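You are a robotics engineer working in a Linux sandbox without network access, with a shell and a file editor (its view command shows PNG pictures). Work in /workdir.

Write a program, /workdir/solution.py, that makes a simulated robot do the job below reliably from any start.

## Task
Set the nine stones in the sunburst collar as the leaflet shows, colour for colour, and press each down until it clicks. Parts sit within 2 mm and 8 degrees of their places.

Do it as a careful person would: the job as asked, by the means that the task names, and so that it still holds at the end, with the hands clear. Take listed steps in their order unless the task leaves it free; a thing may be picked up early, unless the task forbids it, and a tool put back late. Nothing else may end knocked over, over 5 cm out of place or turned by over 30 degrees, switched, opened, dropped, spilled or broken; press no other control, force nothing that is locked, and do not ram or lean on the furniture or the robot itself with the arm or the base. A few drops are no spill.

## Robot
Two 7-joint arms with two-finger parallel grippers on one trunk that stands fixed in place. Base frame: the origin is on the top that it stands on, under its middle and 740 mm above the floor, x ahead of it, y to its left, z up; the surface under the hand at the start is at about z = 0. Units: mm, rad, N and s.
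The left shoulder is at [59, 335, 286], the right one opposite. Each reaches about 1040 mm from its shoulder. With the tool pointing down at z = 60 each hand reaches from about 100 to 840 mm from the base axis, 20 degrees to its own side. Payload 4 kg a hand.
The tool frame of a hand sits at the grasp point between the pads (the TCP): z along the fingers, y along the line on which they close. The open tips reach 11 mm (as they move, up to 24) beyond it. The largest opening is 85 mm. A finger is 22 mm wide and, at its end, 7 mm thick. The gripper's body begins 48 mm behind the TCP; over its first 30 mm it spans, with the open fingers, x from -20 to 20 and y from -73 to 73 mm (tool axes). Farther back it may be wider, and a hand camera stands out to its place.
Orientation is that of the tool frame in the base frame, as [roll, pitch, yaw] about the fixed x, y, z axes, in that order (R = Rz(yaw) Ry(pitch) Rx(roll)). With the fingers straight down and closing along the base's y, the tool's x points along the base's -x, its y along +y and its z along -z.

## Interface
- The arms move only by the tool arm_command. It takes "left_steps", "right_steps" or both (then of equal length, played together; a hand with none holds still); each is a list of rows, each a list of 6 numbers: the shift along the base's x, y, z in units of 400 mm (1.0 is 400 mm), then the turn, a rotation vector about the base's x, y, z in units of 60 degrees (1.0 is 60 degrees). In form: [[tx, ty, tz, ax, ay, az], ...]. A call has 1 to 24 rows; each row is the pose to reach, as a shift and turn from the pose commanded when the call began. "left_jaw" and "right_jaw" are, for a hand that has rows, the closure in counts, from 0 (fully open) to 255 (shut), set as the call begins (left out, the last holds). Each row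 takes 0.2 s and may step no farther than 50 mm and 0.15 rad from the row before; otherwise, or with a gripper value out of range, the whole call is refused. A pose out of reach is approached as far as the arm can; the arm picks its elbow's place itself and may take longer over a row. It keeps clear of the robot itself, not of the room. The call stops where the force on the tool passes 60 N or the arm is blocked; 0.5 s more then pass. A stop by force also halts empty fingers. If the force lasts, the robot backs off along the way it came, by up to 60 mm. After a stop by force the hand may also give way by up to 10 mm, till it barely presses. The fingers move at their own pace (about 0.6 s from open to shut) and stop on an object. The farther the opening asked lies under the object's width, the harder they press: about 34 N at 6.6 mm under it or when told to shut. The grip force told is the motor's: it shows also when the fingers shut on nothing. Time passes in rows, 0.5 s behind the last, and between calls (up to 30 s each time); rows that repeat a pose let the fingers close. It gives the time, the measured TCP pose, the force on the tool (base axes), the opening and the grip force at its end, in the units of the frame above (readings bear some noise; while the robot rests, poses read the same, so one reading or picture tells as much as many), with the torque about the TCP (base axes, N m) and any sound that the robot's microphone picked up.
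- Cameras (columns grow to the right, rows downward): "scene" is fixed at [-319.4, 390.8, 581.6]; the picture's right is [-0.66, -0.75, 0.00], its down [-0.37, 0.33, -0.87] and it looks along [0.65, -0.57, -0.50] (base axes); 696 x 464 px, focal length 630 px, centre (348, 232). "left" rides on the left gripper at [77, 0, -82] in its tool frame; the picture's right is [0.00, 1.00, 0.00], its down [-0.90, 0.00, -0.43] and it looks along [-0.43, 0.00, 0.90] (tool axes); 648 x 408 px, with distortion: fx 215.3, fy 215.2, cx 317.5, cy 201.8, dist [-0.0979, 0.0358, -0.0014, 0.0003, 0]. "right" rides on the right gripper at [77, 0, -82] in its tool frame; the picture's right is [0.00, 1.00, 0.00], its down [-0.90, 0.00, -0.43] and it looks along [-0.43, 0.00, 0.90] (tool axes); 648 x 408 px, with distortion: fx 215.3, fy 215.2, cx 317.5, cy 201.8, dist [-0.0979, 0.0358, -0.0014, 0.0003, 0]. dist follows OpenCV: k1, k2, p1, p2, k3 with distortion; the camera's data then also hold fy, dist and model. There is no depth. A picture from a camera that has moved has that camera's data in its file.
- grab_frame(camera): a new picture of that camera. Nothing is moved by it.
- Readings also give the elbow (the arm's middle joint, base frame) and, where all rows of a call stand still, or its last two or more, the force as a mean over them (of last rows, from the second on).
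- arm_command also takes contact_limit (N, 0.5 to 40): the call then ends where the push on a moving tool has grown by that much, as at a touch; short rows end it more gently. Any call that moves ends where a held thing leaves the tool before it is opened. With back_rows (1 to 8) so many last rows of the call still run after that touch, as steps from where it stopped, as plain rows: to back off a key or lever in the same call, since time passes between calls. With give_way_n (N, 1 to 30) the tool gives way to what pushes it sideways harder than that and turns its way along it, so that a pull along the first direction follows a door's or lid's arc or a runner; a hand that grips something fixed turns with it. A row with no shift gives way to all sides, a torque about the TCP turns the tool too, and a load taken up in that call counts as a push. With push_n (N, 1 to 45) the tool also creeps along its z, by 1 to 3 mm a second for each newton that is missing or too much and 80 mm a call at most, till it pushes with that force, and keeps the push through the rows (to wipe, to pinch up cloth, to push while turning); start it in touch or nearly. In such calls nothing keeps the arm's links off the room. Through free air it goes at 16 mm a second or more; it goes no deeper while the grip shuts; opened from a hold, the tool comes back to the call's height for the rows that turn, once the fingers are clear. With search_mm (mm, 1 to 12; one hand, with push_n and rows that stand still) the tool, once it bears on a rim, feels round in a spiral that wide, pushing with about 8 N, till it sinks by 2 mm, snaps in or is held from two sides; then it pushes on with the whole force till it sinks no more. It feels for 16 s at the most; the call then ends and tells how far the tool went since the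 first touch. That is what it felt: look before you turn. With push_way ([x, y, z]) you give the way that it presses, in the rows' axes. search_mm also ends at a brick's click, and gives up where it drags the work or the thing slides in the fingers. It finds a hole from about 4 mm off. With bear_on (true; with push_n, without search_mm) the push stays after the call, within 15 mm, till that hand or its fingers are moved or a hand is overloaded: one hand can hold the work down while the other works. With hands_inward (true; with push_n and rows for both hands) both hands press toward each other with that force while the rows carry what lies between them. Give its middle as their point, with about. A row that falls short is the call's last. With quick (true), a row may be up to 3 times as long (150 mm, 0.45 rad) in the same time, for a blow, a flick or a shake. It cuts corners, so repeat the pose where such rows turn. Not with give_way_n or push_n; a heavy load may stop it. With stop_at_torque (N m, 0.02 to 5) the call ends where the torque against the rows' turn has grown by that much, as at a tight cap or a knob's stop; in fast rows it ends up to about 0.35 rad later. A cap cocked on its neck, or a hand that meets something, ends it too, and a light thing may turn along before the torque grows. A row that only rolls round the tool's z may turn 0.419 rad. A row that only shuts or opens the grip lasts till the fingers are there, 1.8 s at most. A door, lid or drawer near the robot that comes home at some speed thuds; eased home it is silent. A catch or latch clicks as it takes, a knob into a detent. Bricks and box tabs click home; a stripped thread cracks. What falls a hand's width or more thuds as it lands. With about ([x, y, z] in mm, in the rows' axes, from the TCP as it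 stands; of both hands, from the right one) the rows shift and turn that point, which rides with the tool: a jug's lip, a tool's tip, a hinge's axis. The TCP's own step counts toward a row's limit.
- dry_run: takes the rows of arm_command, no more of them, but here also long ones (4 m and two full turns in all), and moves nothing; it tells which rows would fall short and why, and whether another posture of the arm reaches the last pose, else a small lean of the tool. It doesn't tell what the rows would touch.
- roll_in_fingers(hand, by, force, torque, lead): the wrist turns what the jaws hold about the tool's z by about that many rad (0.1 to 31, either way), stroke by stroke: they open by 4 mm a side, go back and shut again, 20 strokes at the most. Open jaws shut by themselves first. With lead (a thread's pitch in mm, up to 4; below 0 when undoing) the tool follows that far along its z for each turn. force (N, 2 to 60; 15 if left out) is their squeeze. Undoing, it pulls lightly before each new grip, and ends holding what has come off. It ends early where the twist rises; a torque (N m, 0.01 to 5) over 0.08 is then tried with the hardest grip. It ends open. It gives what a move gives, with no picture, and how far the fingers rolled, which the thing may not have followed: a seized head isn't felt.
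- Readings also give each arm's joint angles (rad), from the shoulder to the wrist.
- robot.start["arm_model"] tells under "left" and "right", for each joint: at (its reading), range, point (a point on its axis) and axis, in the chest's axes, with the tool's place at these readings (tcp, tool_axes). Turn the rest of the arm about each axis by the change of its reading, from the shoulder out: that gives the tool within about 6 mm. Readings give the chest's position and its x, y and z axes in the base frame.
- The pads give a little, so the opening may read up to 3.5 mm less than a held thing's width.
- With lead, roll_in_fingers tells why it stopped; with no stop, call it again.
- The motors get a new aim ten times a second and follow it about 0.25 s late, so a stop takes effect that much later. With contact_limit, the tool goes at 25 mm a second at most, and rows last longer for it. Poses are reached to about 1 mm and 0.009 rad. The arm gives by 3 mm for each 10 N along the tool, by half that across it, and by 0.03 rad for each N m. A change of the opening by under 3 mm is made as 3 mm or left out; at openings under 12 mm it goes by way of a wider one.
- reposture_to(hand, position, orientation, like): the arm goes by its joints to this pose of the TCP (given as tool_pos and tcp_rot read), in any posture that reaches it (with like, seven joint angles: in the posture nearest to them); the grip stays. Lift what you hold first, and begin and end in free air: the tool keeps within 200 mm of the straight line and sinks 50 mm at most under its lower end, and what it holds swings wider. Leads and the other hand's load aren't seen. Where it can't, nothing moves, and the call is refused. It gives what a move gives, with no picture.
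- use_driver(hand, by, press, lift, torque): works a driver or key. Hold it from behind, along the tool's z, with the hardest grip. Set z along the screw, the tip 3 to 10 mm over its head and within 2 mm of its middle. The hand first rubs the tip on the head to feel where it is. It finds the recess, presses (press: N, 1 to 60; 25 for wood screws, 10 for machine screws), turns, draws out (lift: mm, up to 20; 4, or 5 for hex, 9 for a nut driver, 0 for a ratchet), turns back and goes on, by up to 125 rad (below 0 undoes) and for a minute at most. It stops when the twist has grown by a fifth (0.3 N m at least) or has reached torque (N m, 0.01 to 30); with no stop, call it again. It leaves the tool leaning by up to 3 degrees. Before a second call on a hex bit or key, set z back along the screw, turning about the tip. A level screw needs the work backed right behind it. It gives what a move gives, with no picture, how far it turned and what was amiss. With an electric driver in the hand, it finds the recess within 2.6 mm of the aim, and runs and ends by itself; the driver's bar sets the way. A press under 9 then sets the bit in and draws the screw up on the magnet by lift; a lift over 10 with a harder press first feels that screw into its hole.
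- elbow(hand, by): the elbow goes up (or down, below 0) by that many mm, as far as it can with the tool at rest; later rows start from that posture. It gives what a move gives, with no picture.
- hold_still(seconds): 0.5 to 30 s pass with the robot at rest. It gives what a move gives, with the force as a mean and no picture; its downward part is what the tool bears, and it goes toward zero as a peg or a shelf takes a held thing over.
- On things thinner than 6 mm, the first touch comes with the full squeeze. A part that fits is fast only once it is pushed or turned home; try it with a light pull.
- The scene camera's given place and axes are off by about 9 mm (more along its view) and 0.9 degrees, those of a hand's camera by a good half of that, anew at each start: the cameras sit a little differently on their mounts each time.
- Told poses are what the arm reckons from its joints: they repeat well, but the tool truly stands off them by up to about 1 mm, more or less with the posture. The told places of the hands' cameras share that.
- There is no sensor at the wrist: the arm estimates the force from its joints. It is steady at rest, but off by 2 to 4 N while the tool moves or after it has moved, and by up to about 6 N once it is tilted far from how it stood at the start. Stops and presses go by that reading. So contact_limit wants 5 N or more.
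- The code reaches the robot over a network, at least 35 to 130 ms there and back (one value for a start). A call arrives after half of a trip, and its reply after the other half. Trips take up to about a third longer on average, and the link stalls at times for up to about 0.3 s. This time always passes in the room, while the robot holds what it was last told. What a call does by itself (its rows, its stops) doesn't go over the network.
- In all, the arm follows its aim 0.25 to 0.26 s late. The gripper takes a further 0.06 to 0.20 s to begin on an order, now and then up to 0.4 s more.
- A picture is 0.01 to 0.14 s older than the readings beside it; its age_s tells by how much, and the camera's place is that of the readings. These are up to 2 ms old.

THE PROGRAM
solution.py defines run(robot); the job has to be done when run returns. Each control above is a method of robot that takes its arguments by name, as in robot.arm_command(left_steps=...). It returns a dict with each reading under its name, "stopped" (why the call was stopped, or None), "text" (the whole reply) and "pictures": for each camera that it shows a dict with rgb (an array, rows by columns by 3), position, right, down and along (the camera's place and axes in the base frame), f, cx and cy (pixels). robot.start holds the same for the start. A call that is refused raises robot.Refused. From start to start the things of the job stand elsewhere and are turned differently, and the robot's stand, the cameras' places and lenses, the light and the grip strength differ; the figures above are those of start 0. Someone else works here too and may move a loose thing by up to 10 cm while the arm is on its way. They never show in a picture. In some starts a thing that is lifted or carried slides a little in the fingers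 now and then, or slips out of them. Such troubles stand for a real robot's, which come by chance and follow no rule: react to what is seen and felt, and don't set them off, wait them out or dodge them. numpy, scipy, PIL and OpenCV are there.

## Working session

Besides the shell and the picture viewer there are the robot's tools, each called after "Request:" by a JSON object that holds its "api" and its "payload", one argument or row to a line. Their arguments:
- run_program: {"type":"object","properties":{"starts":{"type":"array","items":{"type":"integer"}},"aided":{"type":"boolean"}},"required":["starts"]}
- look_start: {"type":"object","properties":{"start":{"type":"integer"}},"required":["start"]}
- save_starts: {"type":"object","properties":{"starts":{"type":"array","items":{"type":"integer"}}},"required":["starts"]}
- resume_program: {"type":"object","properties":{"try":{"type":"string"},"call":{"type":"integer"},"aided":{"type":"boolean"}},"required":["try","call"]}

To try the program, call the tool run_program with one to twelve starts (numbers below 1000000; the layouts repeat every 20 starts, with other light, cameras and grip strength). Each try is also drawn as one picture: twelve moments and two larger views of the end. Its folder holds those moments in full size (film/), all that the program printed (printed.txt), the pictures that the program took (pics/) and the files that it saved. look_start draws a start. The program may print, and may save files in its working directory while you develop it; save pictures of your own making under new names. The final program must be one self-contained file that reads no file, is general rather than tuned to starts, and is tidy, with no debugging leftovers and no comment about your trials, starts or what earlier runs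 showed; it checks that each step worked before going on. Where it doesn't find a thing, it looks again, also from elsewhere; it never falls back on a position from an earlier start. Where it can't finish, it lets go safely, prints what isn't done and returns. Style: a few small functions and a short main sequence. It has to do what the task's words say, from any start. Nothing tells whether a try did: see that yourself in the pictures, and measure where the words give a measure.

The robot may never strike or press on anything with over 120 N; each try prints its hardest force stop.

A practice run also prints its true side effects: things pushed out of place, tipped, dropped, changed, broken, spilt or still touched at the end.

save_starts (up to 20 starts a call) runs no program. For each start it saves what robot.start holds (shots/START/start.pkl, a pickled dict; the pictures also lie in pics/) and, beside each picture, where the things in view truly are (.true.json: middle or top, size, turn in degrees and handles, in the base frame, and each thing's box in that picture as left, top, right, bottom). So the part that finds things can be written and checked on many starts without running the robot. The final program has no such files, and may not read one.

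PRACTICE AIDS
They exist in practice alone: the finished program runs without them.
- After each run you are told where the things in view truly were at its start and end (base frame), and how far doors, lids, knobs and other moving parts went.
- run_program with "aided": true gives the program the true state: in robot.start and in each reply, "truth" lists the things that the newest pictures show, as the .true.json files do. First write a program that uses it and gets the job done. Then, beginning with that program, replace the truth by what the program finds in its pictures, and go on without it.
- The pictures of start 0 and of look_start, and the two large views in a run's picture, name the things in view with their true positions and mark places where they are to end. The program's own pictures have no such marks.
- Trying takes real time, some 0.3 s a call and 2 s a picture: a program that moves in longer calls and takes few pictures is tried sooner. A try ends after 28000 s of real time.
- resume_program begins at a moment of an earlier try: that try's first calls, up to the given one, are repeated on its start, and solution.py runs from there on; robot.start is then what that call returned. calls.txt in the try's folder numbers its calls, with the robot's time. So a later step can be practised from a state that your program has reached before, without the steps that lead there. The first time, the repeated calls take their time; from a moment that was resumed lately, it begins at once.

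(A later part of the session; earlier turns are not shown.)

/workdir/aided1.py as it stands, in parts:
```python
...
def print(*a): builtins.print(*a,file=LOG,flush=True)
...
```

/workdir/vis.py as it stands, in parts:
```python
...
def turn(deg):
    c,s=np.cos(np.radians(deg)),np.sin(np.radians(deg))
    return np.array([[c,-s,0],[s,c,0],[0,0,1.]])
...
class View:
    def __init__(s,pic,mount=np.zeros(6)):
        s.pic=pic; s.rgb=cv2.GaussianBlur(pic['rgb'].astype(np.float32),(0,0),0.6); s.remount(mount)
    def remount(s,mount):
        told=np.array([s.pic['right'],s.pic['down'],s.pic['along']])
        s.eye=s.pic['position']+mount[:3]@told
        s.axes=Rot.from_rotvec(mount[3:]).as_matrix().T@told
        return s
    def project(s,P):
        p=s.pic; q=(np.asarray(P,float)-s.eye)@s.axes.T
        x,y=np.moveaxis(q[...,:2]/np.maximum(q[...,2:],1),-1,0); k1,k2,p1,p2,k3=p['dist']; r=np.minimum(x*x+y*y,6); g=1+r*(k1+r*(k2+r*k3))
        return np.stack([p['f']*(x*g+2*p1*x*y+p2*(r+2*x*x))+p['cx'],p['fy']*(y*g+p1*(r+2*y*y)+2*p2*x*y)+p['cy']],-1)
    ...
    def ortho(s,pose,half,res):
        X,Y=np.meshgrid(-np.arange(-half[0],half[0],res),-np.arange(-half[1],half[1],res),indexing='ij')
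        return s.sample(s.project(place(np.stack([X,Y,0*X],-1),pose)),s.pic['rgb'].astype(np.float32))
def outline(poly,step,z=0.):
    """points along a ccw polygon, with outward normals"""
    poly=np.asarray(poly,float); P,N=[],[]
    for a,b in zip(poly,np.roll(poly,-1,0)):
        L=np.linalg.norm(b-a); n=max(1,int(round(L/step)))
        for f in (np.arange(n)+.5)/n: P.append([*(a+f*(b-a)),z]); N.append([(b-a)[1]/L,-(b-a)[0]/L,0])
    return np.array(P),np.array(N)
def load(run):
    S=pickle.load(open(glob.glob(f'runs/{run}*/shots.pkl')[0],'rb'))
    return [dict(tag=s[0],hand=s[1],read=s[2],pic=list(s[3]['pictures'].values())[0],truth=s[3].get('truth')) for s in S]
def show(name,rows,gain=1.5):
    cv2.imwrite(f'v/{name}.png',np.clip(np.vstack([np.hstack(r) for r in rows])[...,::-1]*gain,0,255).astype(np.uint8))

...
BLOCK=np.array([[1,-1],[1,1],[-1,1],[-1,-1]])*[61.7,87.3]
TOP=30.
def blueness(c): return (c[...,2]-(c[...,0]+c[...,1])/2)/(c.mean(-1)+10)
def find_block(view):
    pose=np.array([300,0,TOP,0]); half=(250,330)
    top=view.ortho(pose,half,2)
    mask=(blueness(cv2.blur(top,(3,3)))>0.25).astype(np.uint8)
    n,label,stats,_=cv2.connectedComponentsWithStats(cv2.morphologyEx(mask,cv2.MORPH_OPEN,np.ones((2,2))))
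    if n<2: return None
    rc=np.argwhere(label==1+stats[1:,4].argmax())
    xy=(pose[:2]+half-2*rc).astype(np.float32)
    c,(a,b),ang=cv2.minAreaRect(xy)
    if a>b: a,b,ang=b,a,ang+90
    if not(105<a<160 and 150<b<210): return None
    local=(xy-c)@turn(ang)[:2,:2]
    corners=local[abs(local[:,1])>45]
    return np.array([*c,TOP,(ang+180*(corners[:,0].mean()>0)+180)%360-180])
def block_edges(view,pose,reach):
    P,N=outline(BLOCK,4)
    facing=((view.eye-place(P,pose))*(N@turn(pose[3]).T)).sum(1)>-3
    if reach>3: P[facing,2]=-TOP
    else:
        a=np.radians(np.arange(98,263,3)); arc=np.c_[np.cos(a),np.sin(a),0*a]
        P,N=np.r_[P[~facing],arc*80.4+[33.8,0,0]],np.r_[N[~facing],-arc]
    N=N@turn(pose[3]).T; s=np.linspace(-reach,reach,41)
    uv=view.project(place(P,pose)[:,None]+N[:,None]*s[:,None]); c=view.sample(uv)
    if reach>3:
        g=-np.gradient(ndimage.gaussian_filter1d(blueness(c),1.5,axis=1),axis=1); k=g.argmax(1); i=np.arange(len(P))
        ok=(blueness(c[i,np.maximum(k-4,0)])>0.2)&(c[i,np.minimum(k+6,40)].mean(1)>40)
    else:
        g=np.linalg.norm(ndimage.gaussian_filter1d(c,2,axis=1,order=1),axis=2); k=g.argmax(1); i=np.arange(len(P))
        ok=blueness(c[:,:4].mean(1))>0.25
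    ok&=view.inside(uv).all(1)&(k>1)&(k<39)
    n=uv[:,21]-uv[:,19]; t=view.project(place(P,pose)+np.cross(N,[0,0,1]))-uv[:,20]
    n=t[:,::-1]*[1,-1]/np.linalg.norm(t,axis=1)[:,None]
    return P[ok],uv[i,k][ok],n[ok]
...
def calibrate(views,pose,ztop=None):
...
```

View /workdir/v/a.png

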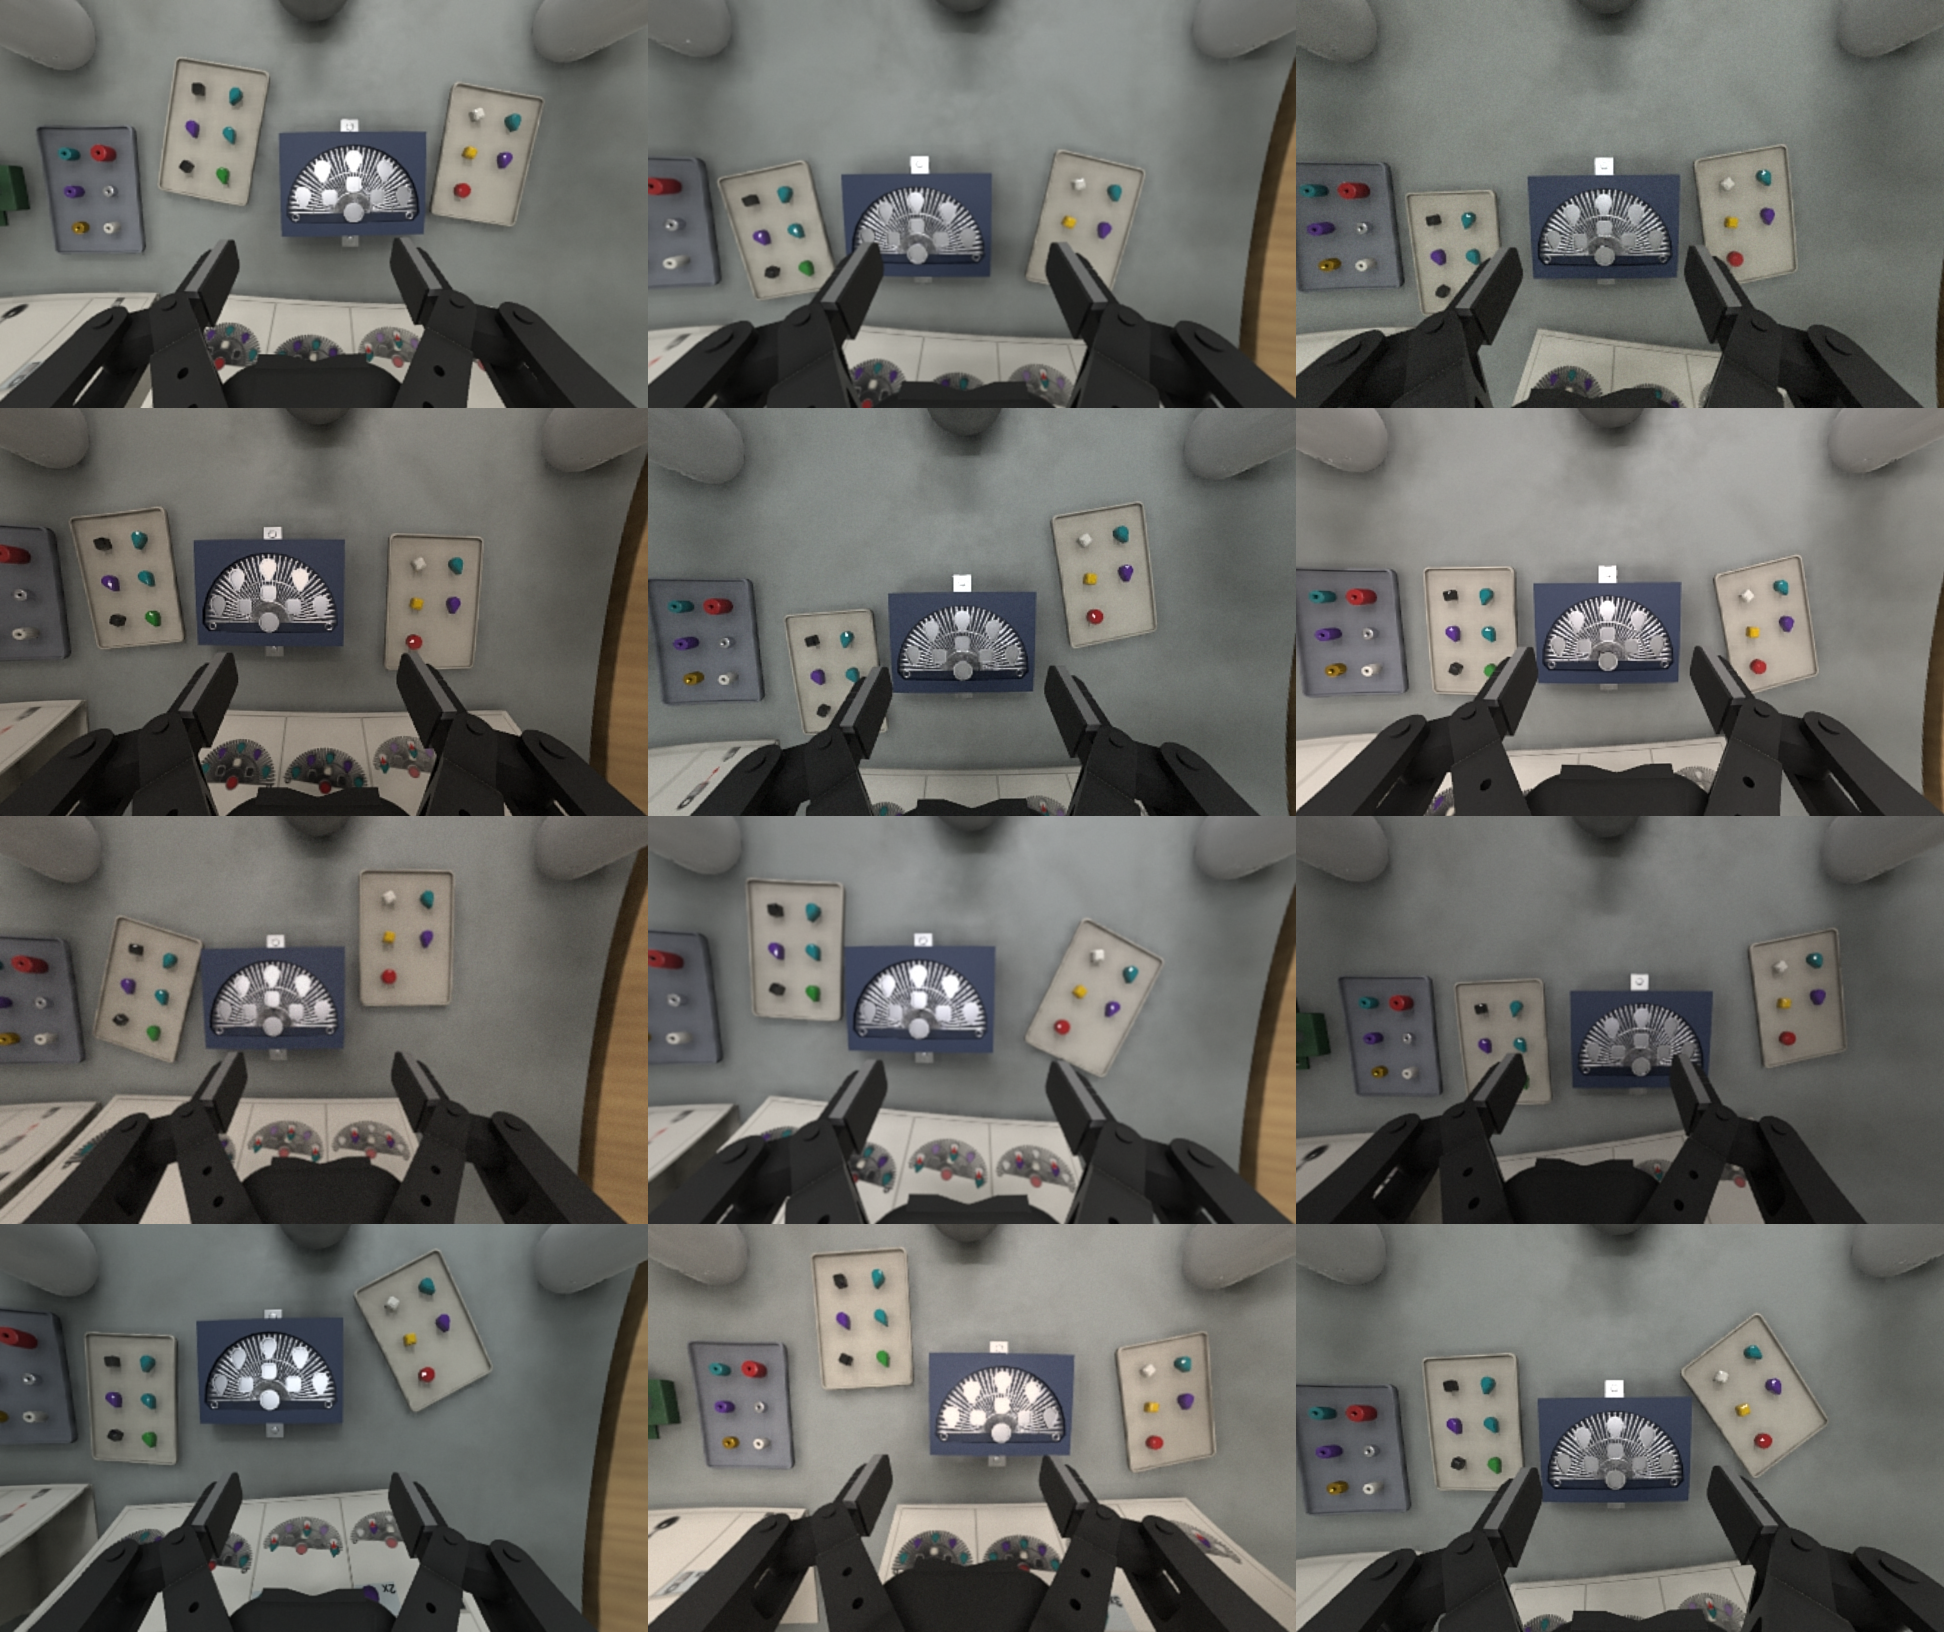

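```bash
cd /workdir && cat > t3.py <<'E'
from vis import *
RUNS=['009']+[f'010_start{s}/../010_start{s}' for s in (2,3,4,5,6,7,9,10,12,13,14,15)]
rows=[]
for run in RUNS[:8]:
    S=load(run); row=[]
    for k in ('red','white','black','purple','teal'):
        for tag in('pre ',):
            c=[s for s in S if s['tag']==tag+k]
            if not c: row.append(np.zeros((220,300,3),np.float32)); continue
            s=c[0]; v=View(s['pic']); p=np.array(s['read'][s['hand']+'_tool_pos'])*[1,1,0]+[0,0,10]
            u=v.project(p).astype(int); im=s['pic']['rgb'][u[1]-27:u[1]+28,u[0]-37:u[0]+38]
            row.append(cv2.resize(im,None,fx=4,fy=4,interpolation=cv2.INTER_CUBIC).astype(np.float32))
    rows.append(row)
    print(run[-7:],[ (s['tag'],np.median(s['pic']['rgb'][:200].reshape(-1,3),0).astype(int).tolist()) for s in S if s['hand']=='right' and s['tag'] in('survey','tray','pre red','over red')])
show('a',rows,1.2)
E
python t3.py
```

```text
009 [('survey', [105, 111, 107]), ('tray', [111, 115, 108]), ('pre red', [106, 112, 108]), ('over red', [127, 133, 129])]
_start2 [('survey', [103, 107, 106]), ('tray', [117, 117, 111]), ('pre red', [101, 106, 104]), ('over red', [100, 104, 103])]
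_start3 [('survey', [126, 131, 123]), ('tray', [139, 136, 123]), ('pre red', [122, 127, 119]), ('over red', [120, 124, 117])]
_start4 [('survey', [120, 128, 127]), ('tray', [136, 138, 126]), ('pre red', [115, 122, 121]), ('over red', [107, 114, 114])]
_start5 [('survey', [109, 111, 108]), ('tray', [108, 105, 99]), ('pre red', [111, 114, 110]), ('over red', [112, 115, 111])]
_start6 [('survey', [136, 137, 133]), ('tray', [154, 149, 138]), ('pre red', [116, 118, 113]), ('over red', [130, 131, 128])]
_start7 [('survey', [122, 116, 107]), ('tray', [133, 123, 104]), ('pre red', [129, 124, 114]), ('over red', [106, 101, 94])]
_start9 [('survey', [118, 117, 114]), ('tray', [116, 110, 99]), ('pre red', [113, 114, 111]), ('over red', [106, 107, 104])]
```

View /workdir/v/a.png

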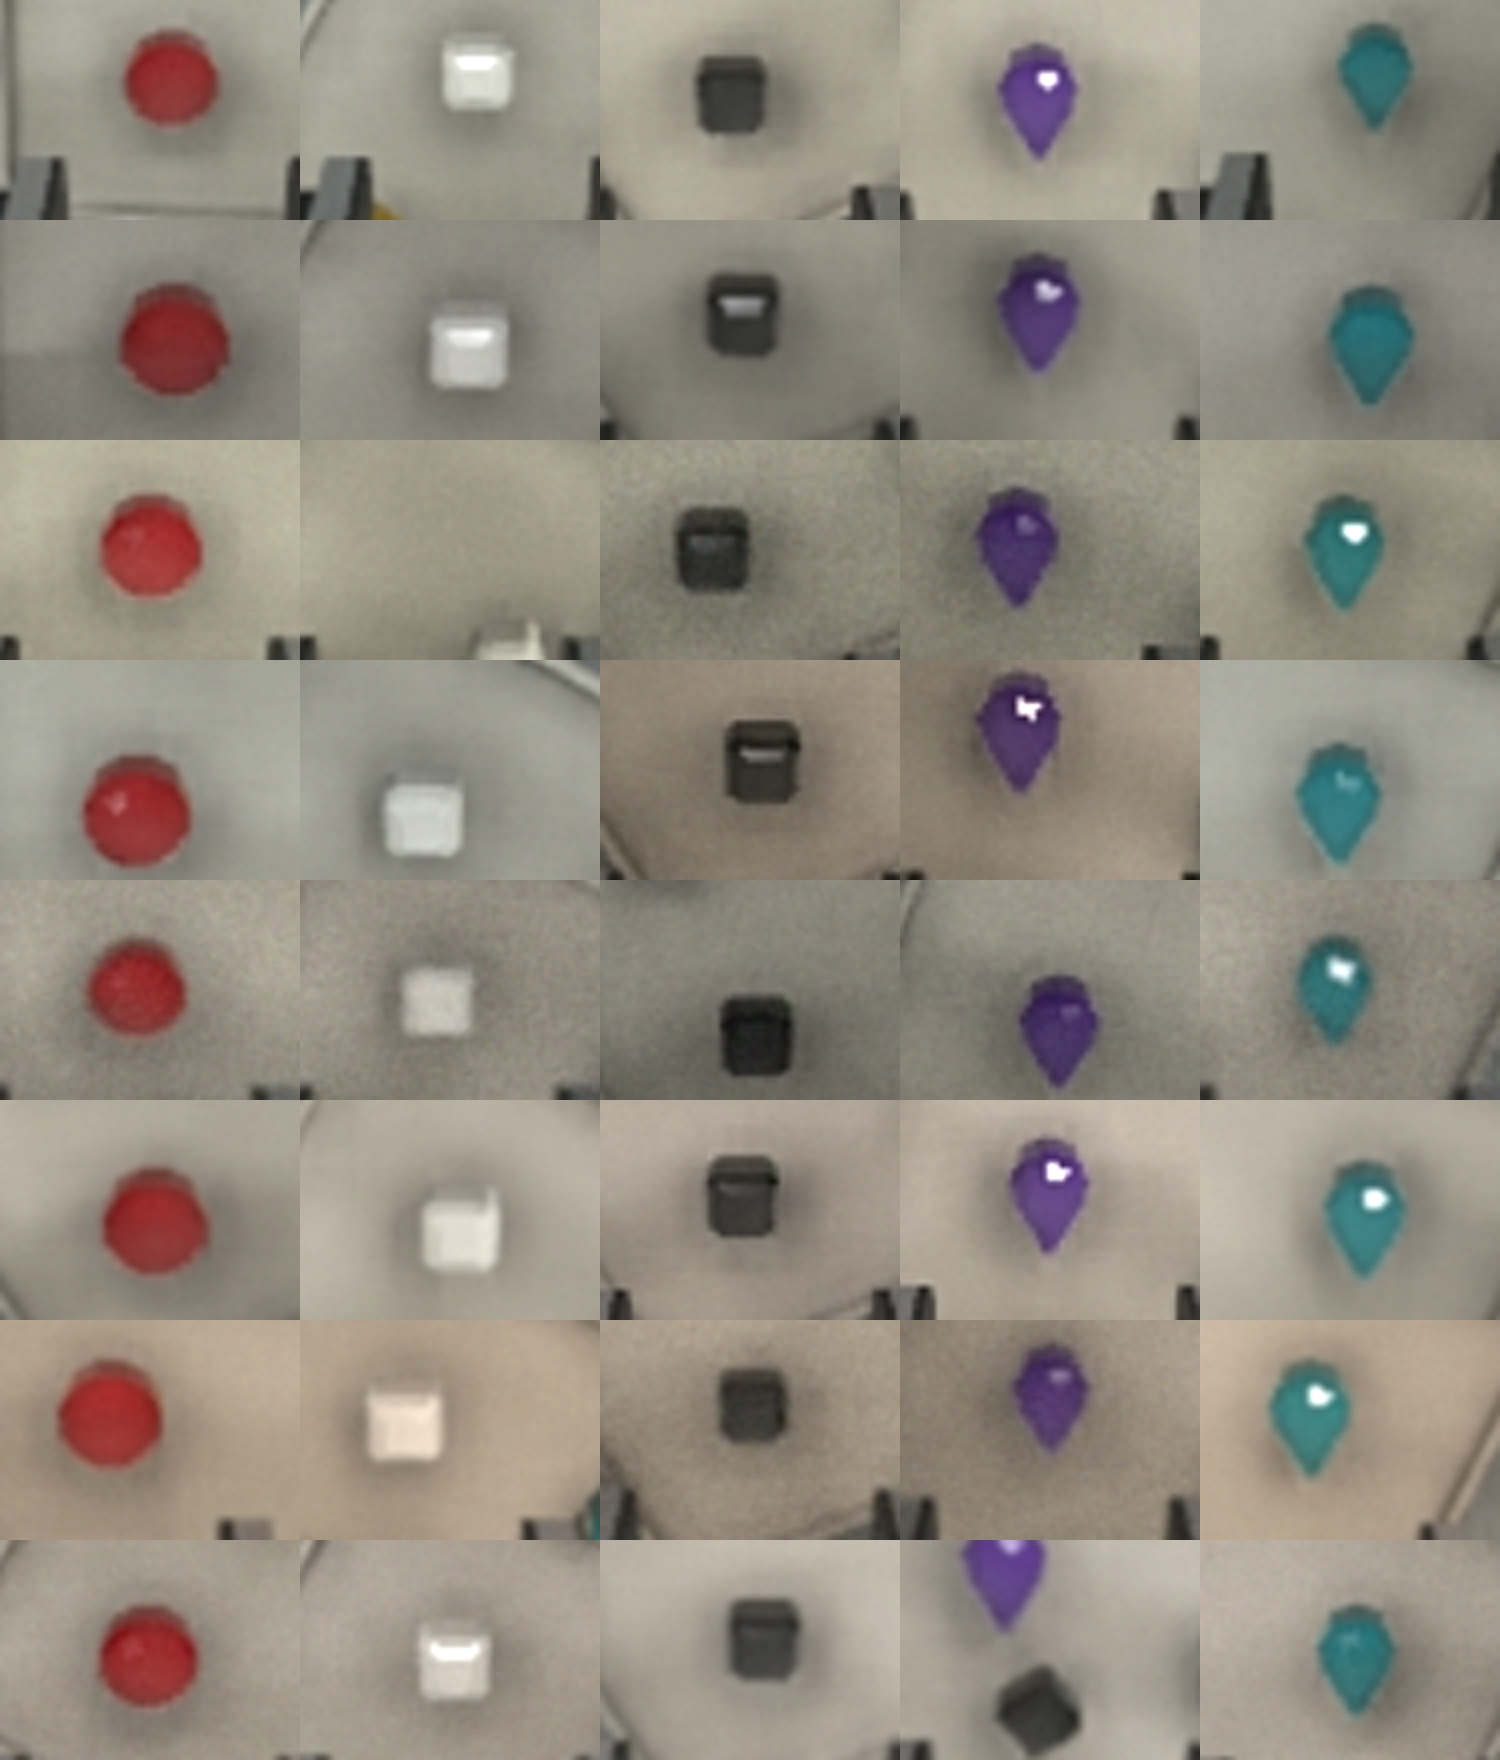

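```bash
cd /workdir && python - <<'E'
import re
s=open('vis.py').read()
s=s.replace("""    def __init__(s,pic,mount=np.zeros(6)):
        s.pic=pic; s.rgb=cv2.GaussianBlur(pic['rgb'].astype(np.float32),(0,0),0.6); s.remount(mount)""","""    def __init__(s,pic,mount=np.zeros(6),grey=None):
        s.pic=pic; s.grey=np.median(pic['rgb'][:200].reshape(-1,3),0) if grey is None else grey
        s.raw=(pic['rgb']*(120/s.grey)).astype(np.float32)
        s.rgb=cv2.GaussianBlur(s.raw,(0,0),0.6); s.remount(mount)""")
s=s.replace("s.pic['rgb'].astype(np.float32))\ndef outline","s.raw)\ndef outline")
a=s.index('def find_block'); b=s.index('def block_edges')
s=s[:a]+'''def find_block(view):
    centre,half,res=np.array([300,0,TOP,0]),(300,360),3
    top=np.clip(blueness(cv2.blur(view.ortho(centre,half,res),(3,3))),0,.4)
    grid=np.stack(np.meshgrid(*[-np.arange(-120,121,res)]*2,indexing='ij'),-1)
    best=(0,None)
    for yaw in range(-180,180,5):
        q=grid@turn(yaw)[:2,:2]
        blue=(abs(q)<BLOCK[1]).all(-1)&((np.linalg.norm(q-[33.8,0],axis=-1)>80.4)|(q[...,0]>45))
        _,score,_,(c,r)=cv2.minMaxLoc(cv2.matchTemplate(top,blue.astype(np.float32),cv2.TM_CCOEFF_NORMED))
        if score>best[0]: best=(score,np.array([*(centre[:2]+half-120-res*np.array([r,c])),TOP,yaw]))
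    return best
'''+s[b:]
open('vis.py','w').write(s)
E
cat > t1.py <<'E'
from vis import *
import time
np.set_printoptions(suppress=True,linewidth=200)
out={}
for run in ['009']+[f'010_start{s}/../010_start{s}' for s in (2,3,4,5,6,7,9,10,12,13,14,15)]:
    S=load(run); c=[t for t in S[0]['truth'] if t['name']=='sunburst collar'][0]['centre']
    for h in('left','right'):
        v=View([s for s in S if s['hand']==h and s['tag']=='survey'][0]['pic'])
        t=time.time()
        sc,p=find_block(v)
        m,q,info=calibrate([View(s['pic'],grey=v.grey) for s in S if s['hand']==h and s['tag']=='cal'],p)
        print(run[-7:],h[0],round(sc,2),(p-[*c,0]).round(0),(m*[1,1,1,1e3,1e3,1e3]).round(1),(q-[*c[:2],30,0]).round(2),np.round(info,2),round(time.time()-t,1))
        out[run,h]=(m,q,v.grey)
pickle.dump(out,open('cal.pkl','wb'))
E
python t1.py
```

```text
009 l 0.85 [-3. -3.  3.  0.] [ 2.8  2.1 -0.6  2.3 -3.  12.4] [ 0.35 -0.42  0.   -0.12] [451.     0.24   0.18] 0.4
009 r 0.74 [-6.  0.  3.  0.] [ -4.1   4.2 -10.4  -5.1  -4.9  12.6] [-0.44 -0.8   0.   -0.5 ] [454.     0.28   0.32] 0.4
_start2 l 0.83 [-2. -5.  3.  0.] [  0.8   0.6   8.2 -11.9   1.4  -2. ] [ 0.75 -0.62 -0.   -0.05] [439.     0.21   0.29] 0.4
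_start2 r 0.83 [4. 1. 3. 0.] [-3.8 -4.8 12.5 -8.1  2.1 -6.5] [ 0.27  0.18  0.   -0.07] [499.     0.25   0.4 ] 0.4
_start3 l 0.87 [ 1. -7.  3.  0.] [ 6.  -1.1  8.6 -8.6  2.4  4.2] [0.96 0.28 0.   0.19] [476.     0.24   0.19] 0.4
_start3 r 0.86 [-2. -1.  3.  0.] [  2.3  -0.1   3.1 -10.   -6.    1.8] [ 1.35  0.8   0.   -0.49] [381.     0.24   0.27] 0.4
_start4 l 0.87 [ 0. -2.  3.  0.] [ 0.6 -0.1  5.8 -0.9  0.8 -0.3] [ 0.34  1.15  0.   -0.39] [510.     0.24   0.15] 0.4
_start4 r 0.86 [ 6. -5.  3.  0.] [ 3.5 -6.3 12.7  1.4  0.7 -5.1] [1.74 0.65 0.   0.12] [474.     0.23   0.28] 0.5
_start5 l 0.85 [7. 2. 3. 0.] [-0.3 -7.8  1.3  1.3 -2.7  8.7] [ 1.2   0.86  0.   -0.39] [472.     0.26   0.18] 0.5
_start5 r 0.82 [ 1. -4.  3.  0.] [ 2.2 -1.2 -3.  -1.7  3.7 -1. ] [ 1.16 -0.52  0.   -0.19] [341.     0.35   0.11] 0.4
_start6 l 0.85 [-2. -1.  3.  0.] [-0.6  2.4  0.8  0.4  7.9  3.1] [ 0.2  -0.42  0.   -0.  ] [380.     0.22   0.24] 0.4
_start6 r 0.87 [4. 2. 3. 0.] [-3.2 -4.4  8.3 -6.2  6.9 -6.7] [ 0.44 -0.05  0.    0.04] [442.     0.22   0.36] 0.4
_start7 l 0.78 [-3.  1.  3.  0.] [ -1.3   1.7  -6.6 -10.9   3.9  -6.4] [0.4  0.11 0.   0.45] [511.     0.33   0.25] 0.4
_start7 r 0.88 [ -3. -11.   3.   0.] [  8.   -0.7   7.3 -13.6   2.4   8.3] [ 0.49 -0.53  0.   -0.56] [466.     0.26   0.33] 0.5
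_start9 l 0.88 [-3.  1.  3.  0.] [ -0.6  -1.    5.5 -10.7   2.5 -15.9] [0.34 0.62 0.   0.37] [375.     0.28   0.51] 0.4
_start9 r 0.84 [3. 1. 3. 0.] [ 0.2 -1.3 -1.3  6.4 -1.  -2.1] [ 1.18  0.52  0.   -0.04] [446.     0.26   0.39] 0.4
start10 l 0.74 [ -5. -12.   3.  -5.] [  9.2   0.1  -7.  -13.3   4.2 -11.7] [ 0.26 -0.12  0.    0.42] [480.     0.26   0.17] 0.4
start10 r 0.83 [-2.  0.  3.  0.] [ 0.1  0.5 11.2 -1.9  4.9 -7.9] [ 0.69 -0.56  0.    0.35] [477.     0.29   0.49] 0.4
start12 l 0.82 [ 5. -2.  3.  0.] [ 2.  -4.8 -4.1 -6.2 -1.7 -0.7] [ 0.59 -0.77 -0.    0.09] [578.     0.25   0.23] 0.4
start12 r 0.79 [-1.  1.  3.  0.] [-0.2  3.2 -6.2  2.3  1.   0.7] [ 0.46 -0.29  0.   -0.08] [499.     0.28   0.5 ] 0.4
start13 l 0.82 [-6. -3.  3.  0.] [  0.5   4.4  -4.2 -10.2  -1.5  -6.4] [ 0.43  0.39  0.   -0.07] [318.     0.24   0.15] 0.4
start13 r 0.85 [3. 3. 3. 0.] [-2.7 -1.8 -0.  -3.8  0.  -8.8] [ 1.37 -0.72  0.    0.29] [383.     0.25   0.24] 0.4
start14 l 0.87 [-2.  8.  3.  0.] [-4.6  0.9 11.  -5.6 -6.   6.7] [0.9  0.38 0.   0.03] [508.     0.22   0.37] 0.4
start14 r 0.76 [-5. -4.  3.  0.] [ 3.   2.1 -9.5  0.9  7.2  5.1] [ 0.27  0.33  0.   -0.39] [466.     0.25   0.38] 0.4
start15 l 0.88 [-5. -1.  3.  0.] [ 1.1  3.1  8.9 -6.9 -0.3 -4.7] [ 0.77 -0.49  0.   -0.03] [473.     0.27   0.24] 0.4
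start15 r 0.83 [-2. -7.  3.  0.] [ 4.3  1.5 -1.5  5.7  9.  -0.1] [-0.32 -0.04  0.    0.16] [422.     0.29   0.12] 0.4
```

```bash
cd /workdir && cat > t4.py <<'E'
from vis import *
RUNS=['009']+[f'010_start{s}/../010_start{s}' for s in (2,3,4,5,6,7,9,10,12,13,14,15)]
C=pickle.load(open('cal.pkl','rb'))
rows=[]
for run in RUNS[1:5]:
    S=load(run); row=[]
    L=[s for s in S if s['tag']=='cal' and s['hand']=='left'][:1]+[s for s in S if s['tag'].startswith('over')][1::5]
    for s in L[:3]:
        m,q,g=C[run,s['hand']]; v=View(s['pic'],m,g)
        row.append(v.ortho(q,(66,92),0.3))
    while len(row)<3: row.append(row[0]*0)
    rows.append(row)
show('a',rows,1.0)
E
python t4.py
```

```text
(no output)
```

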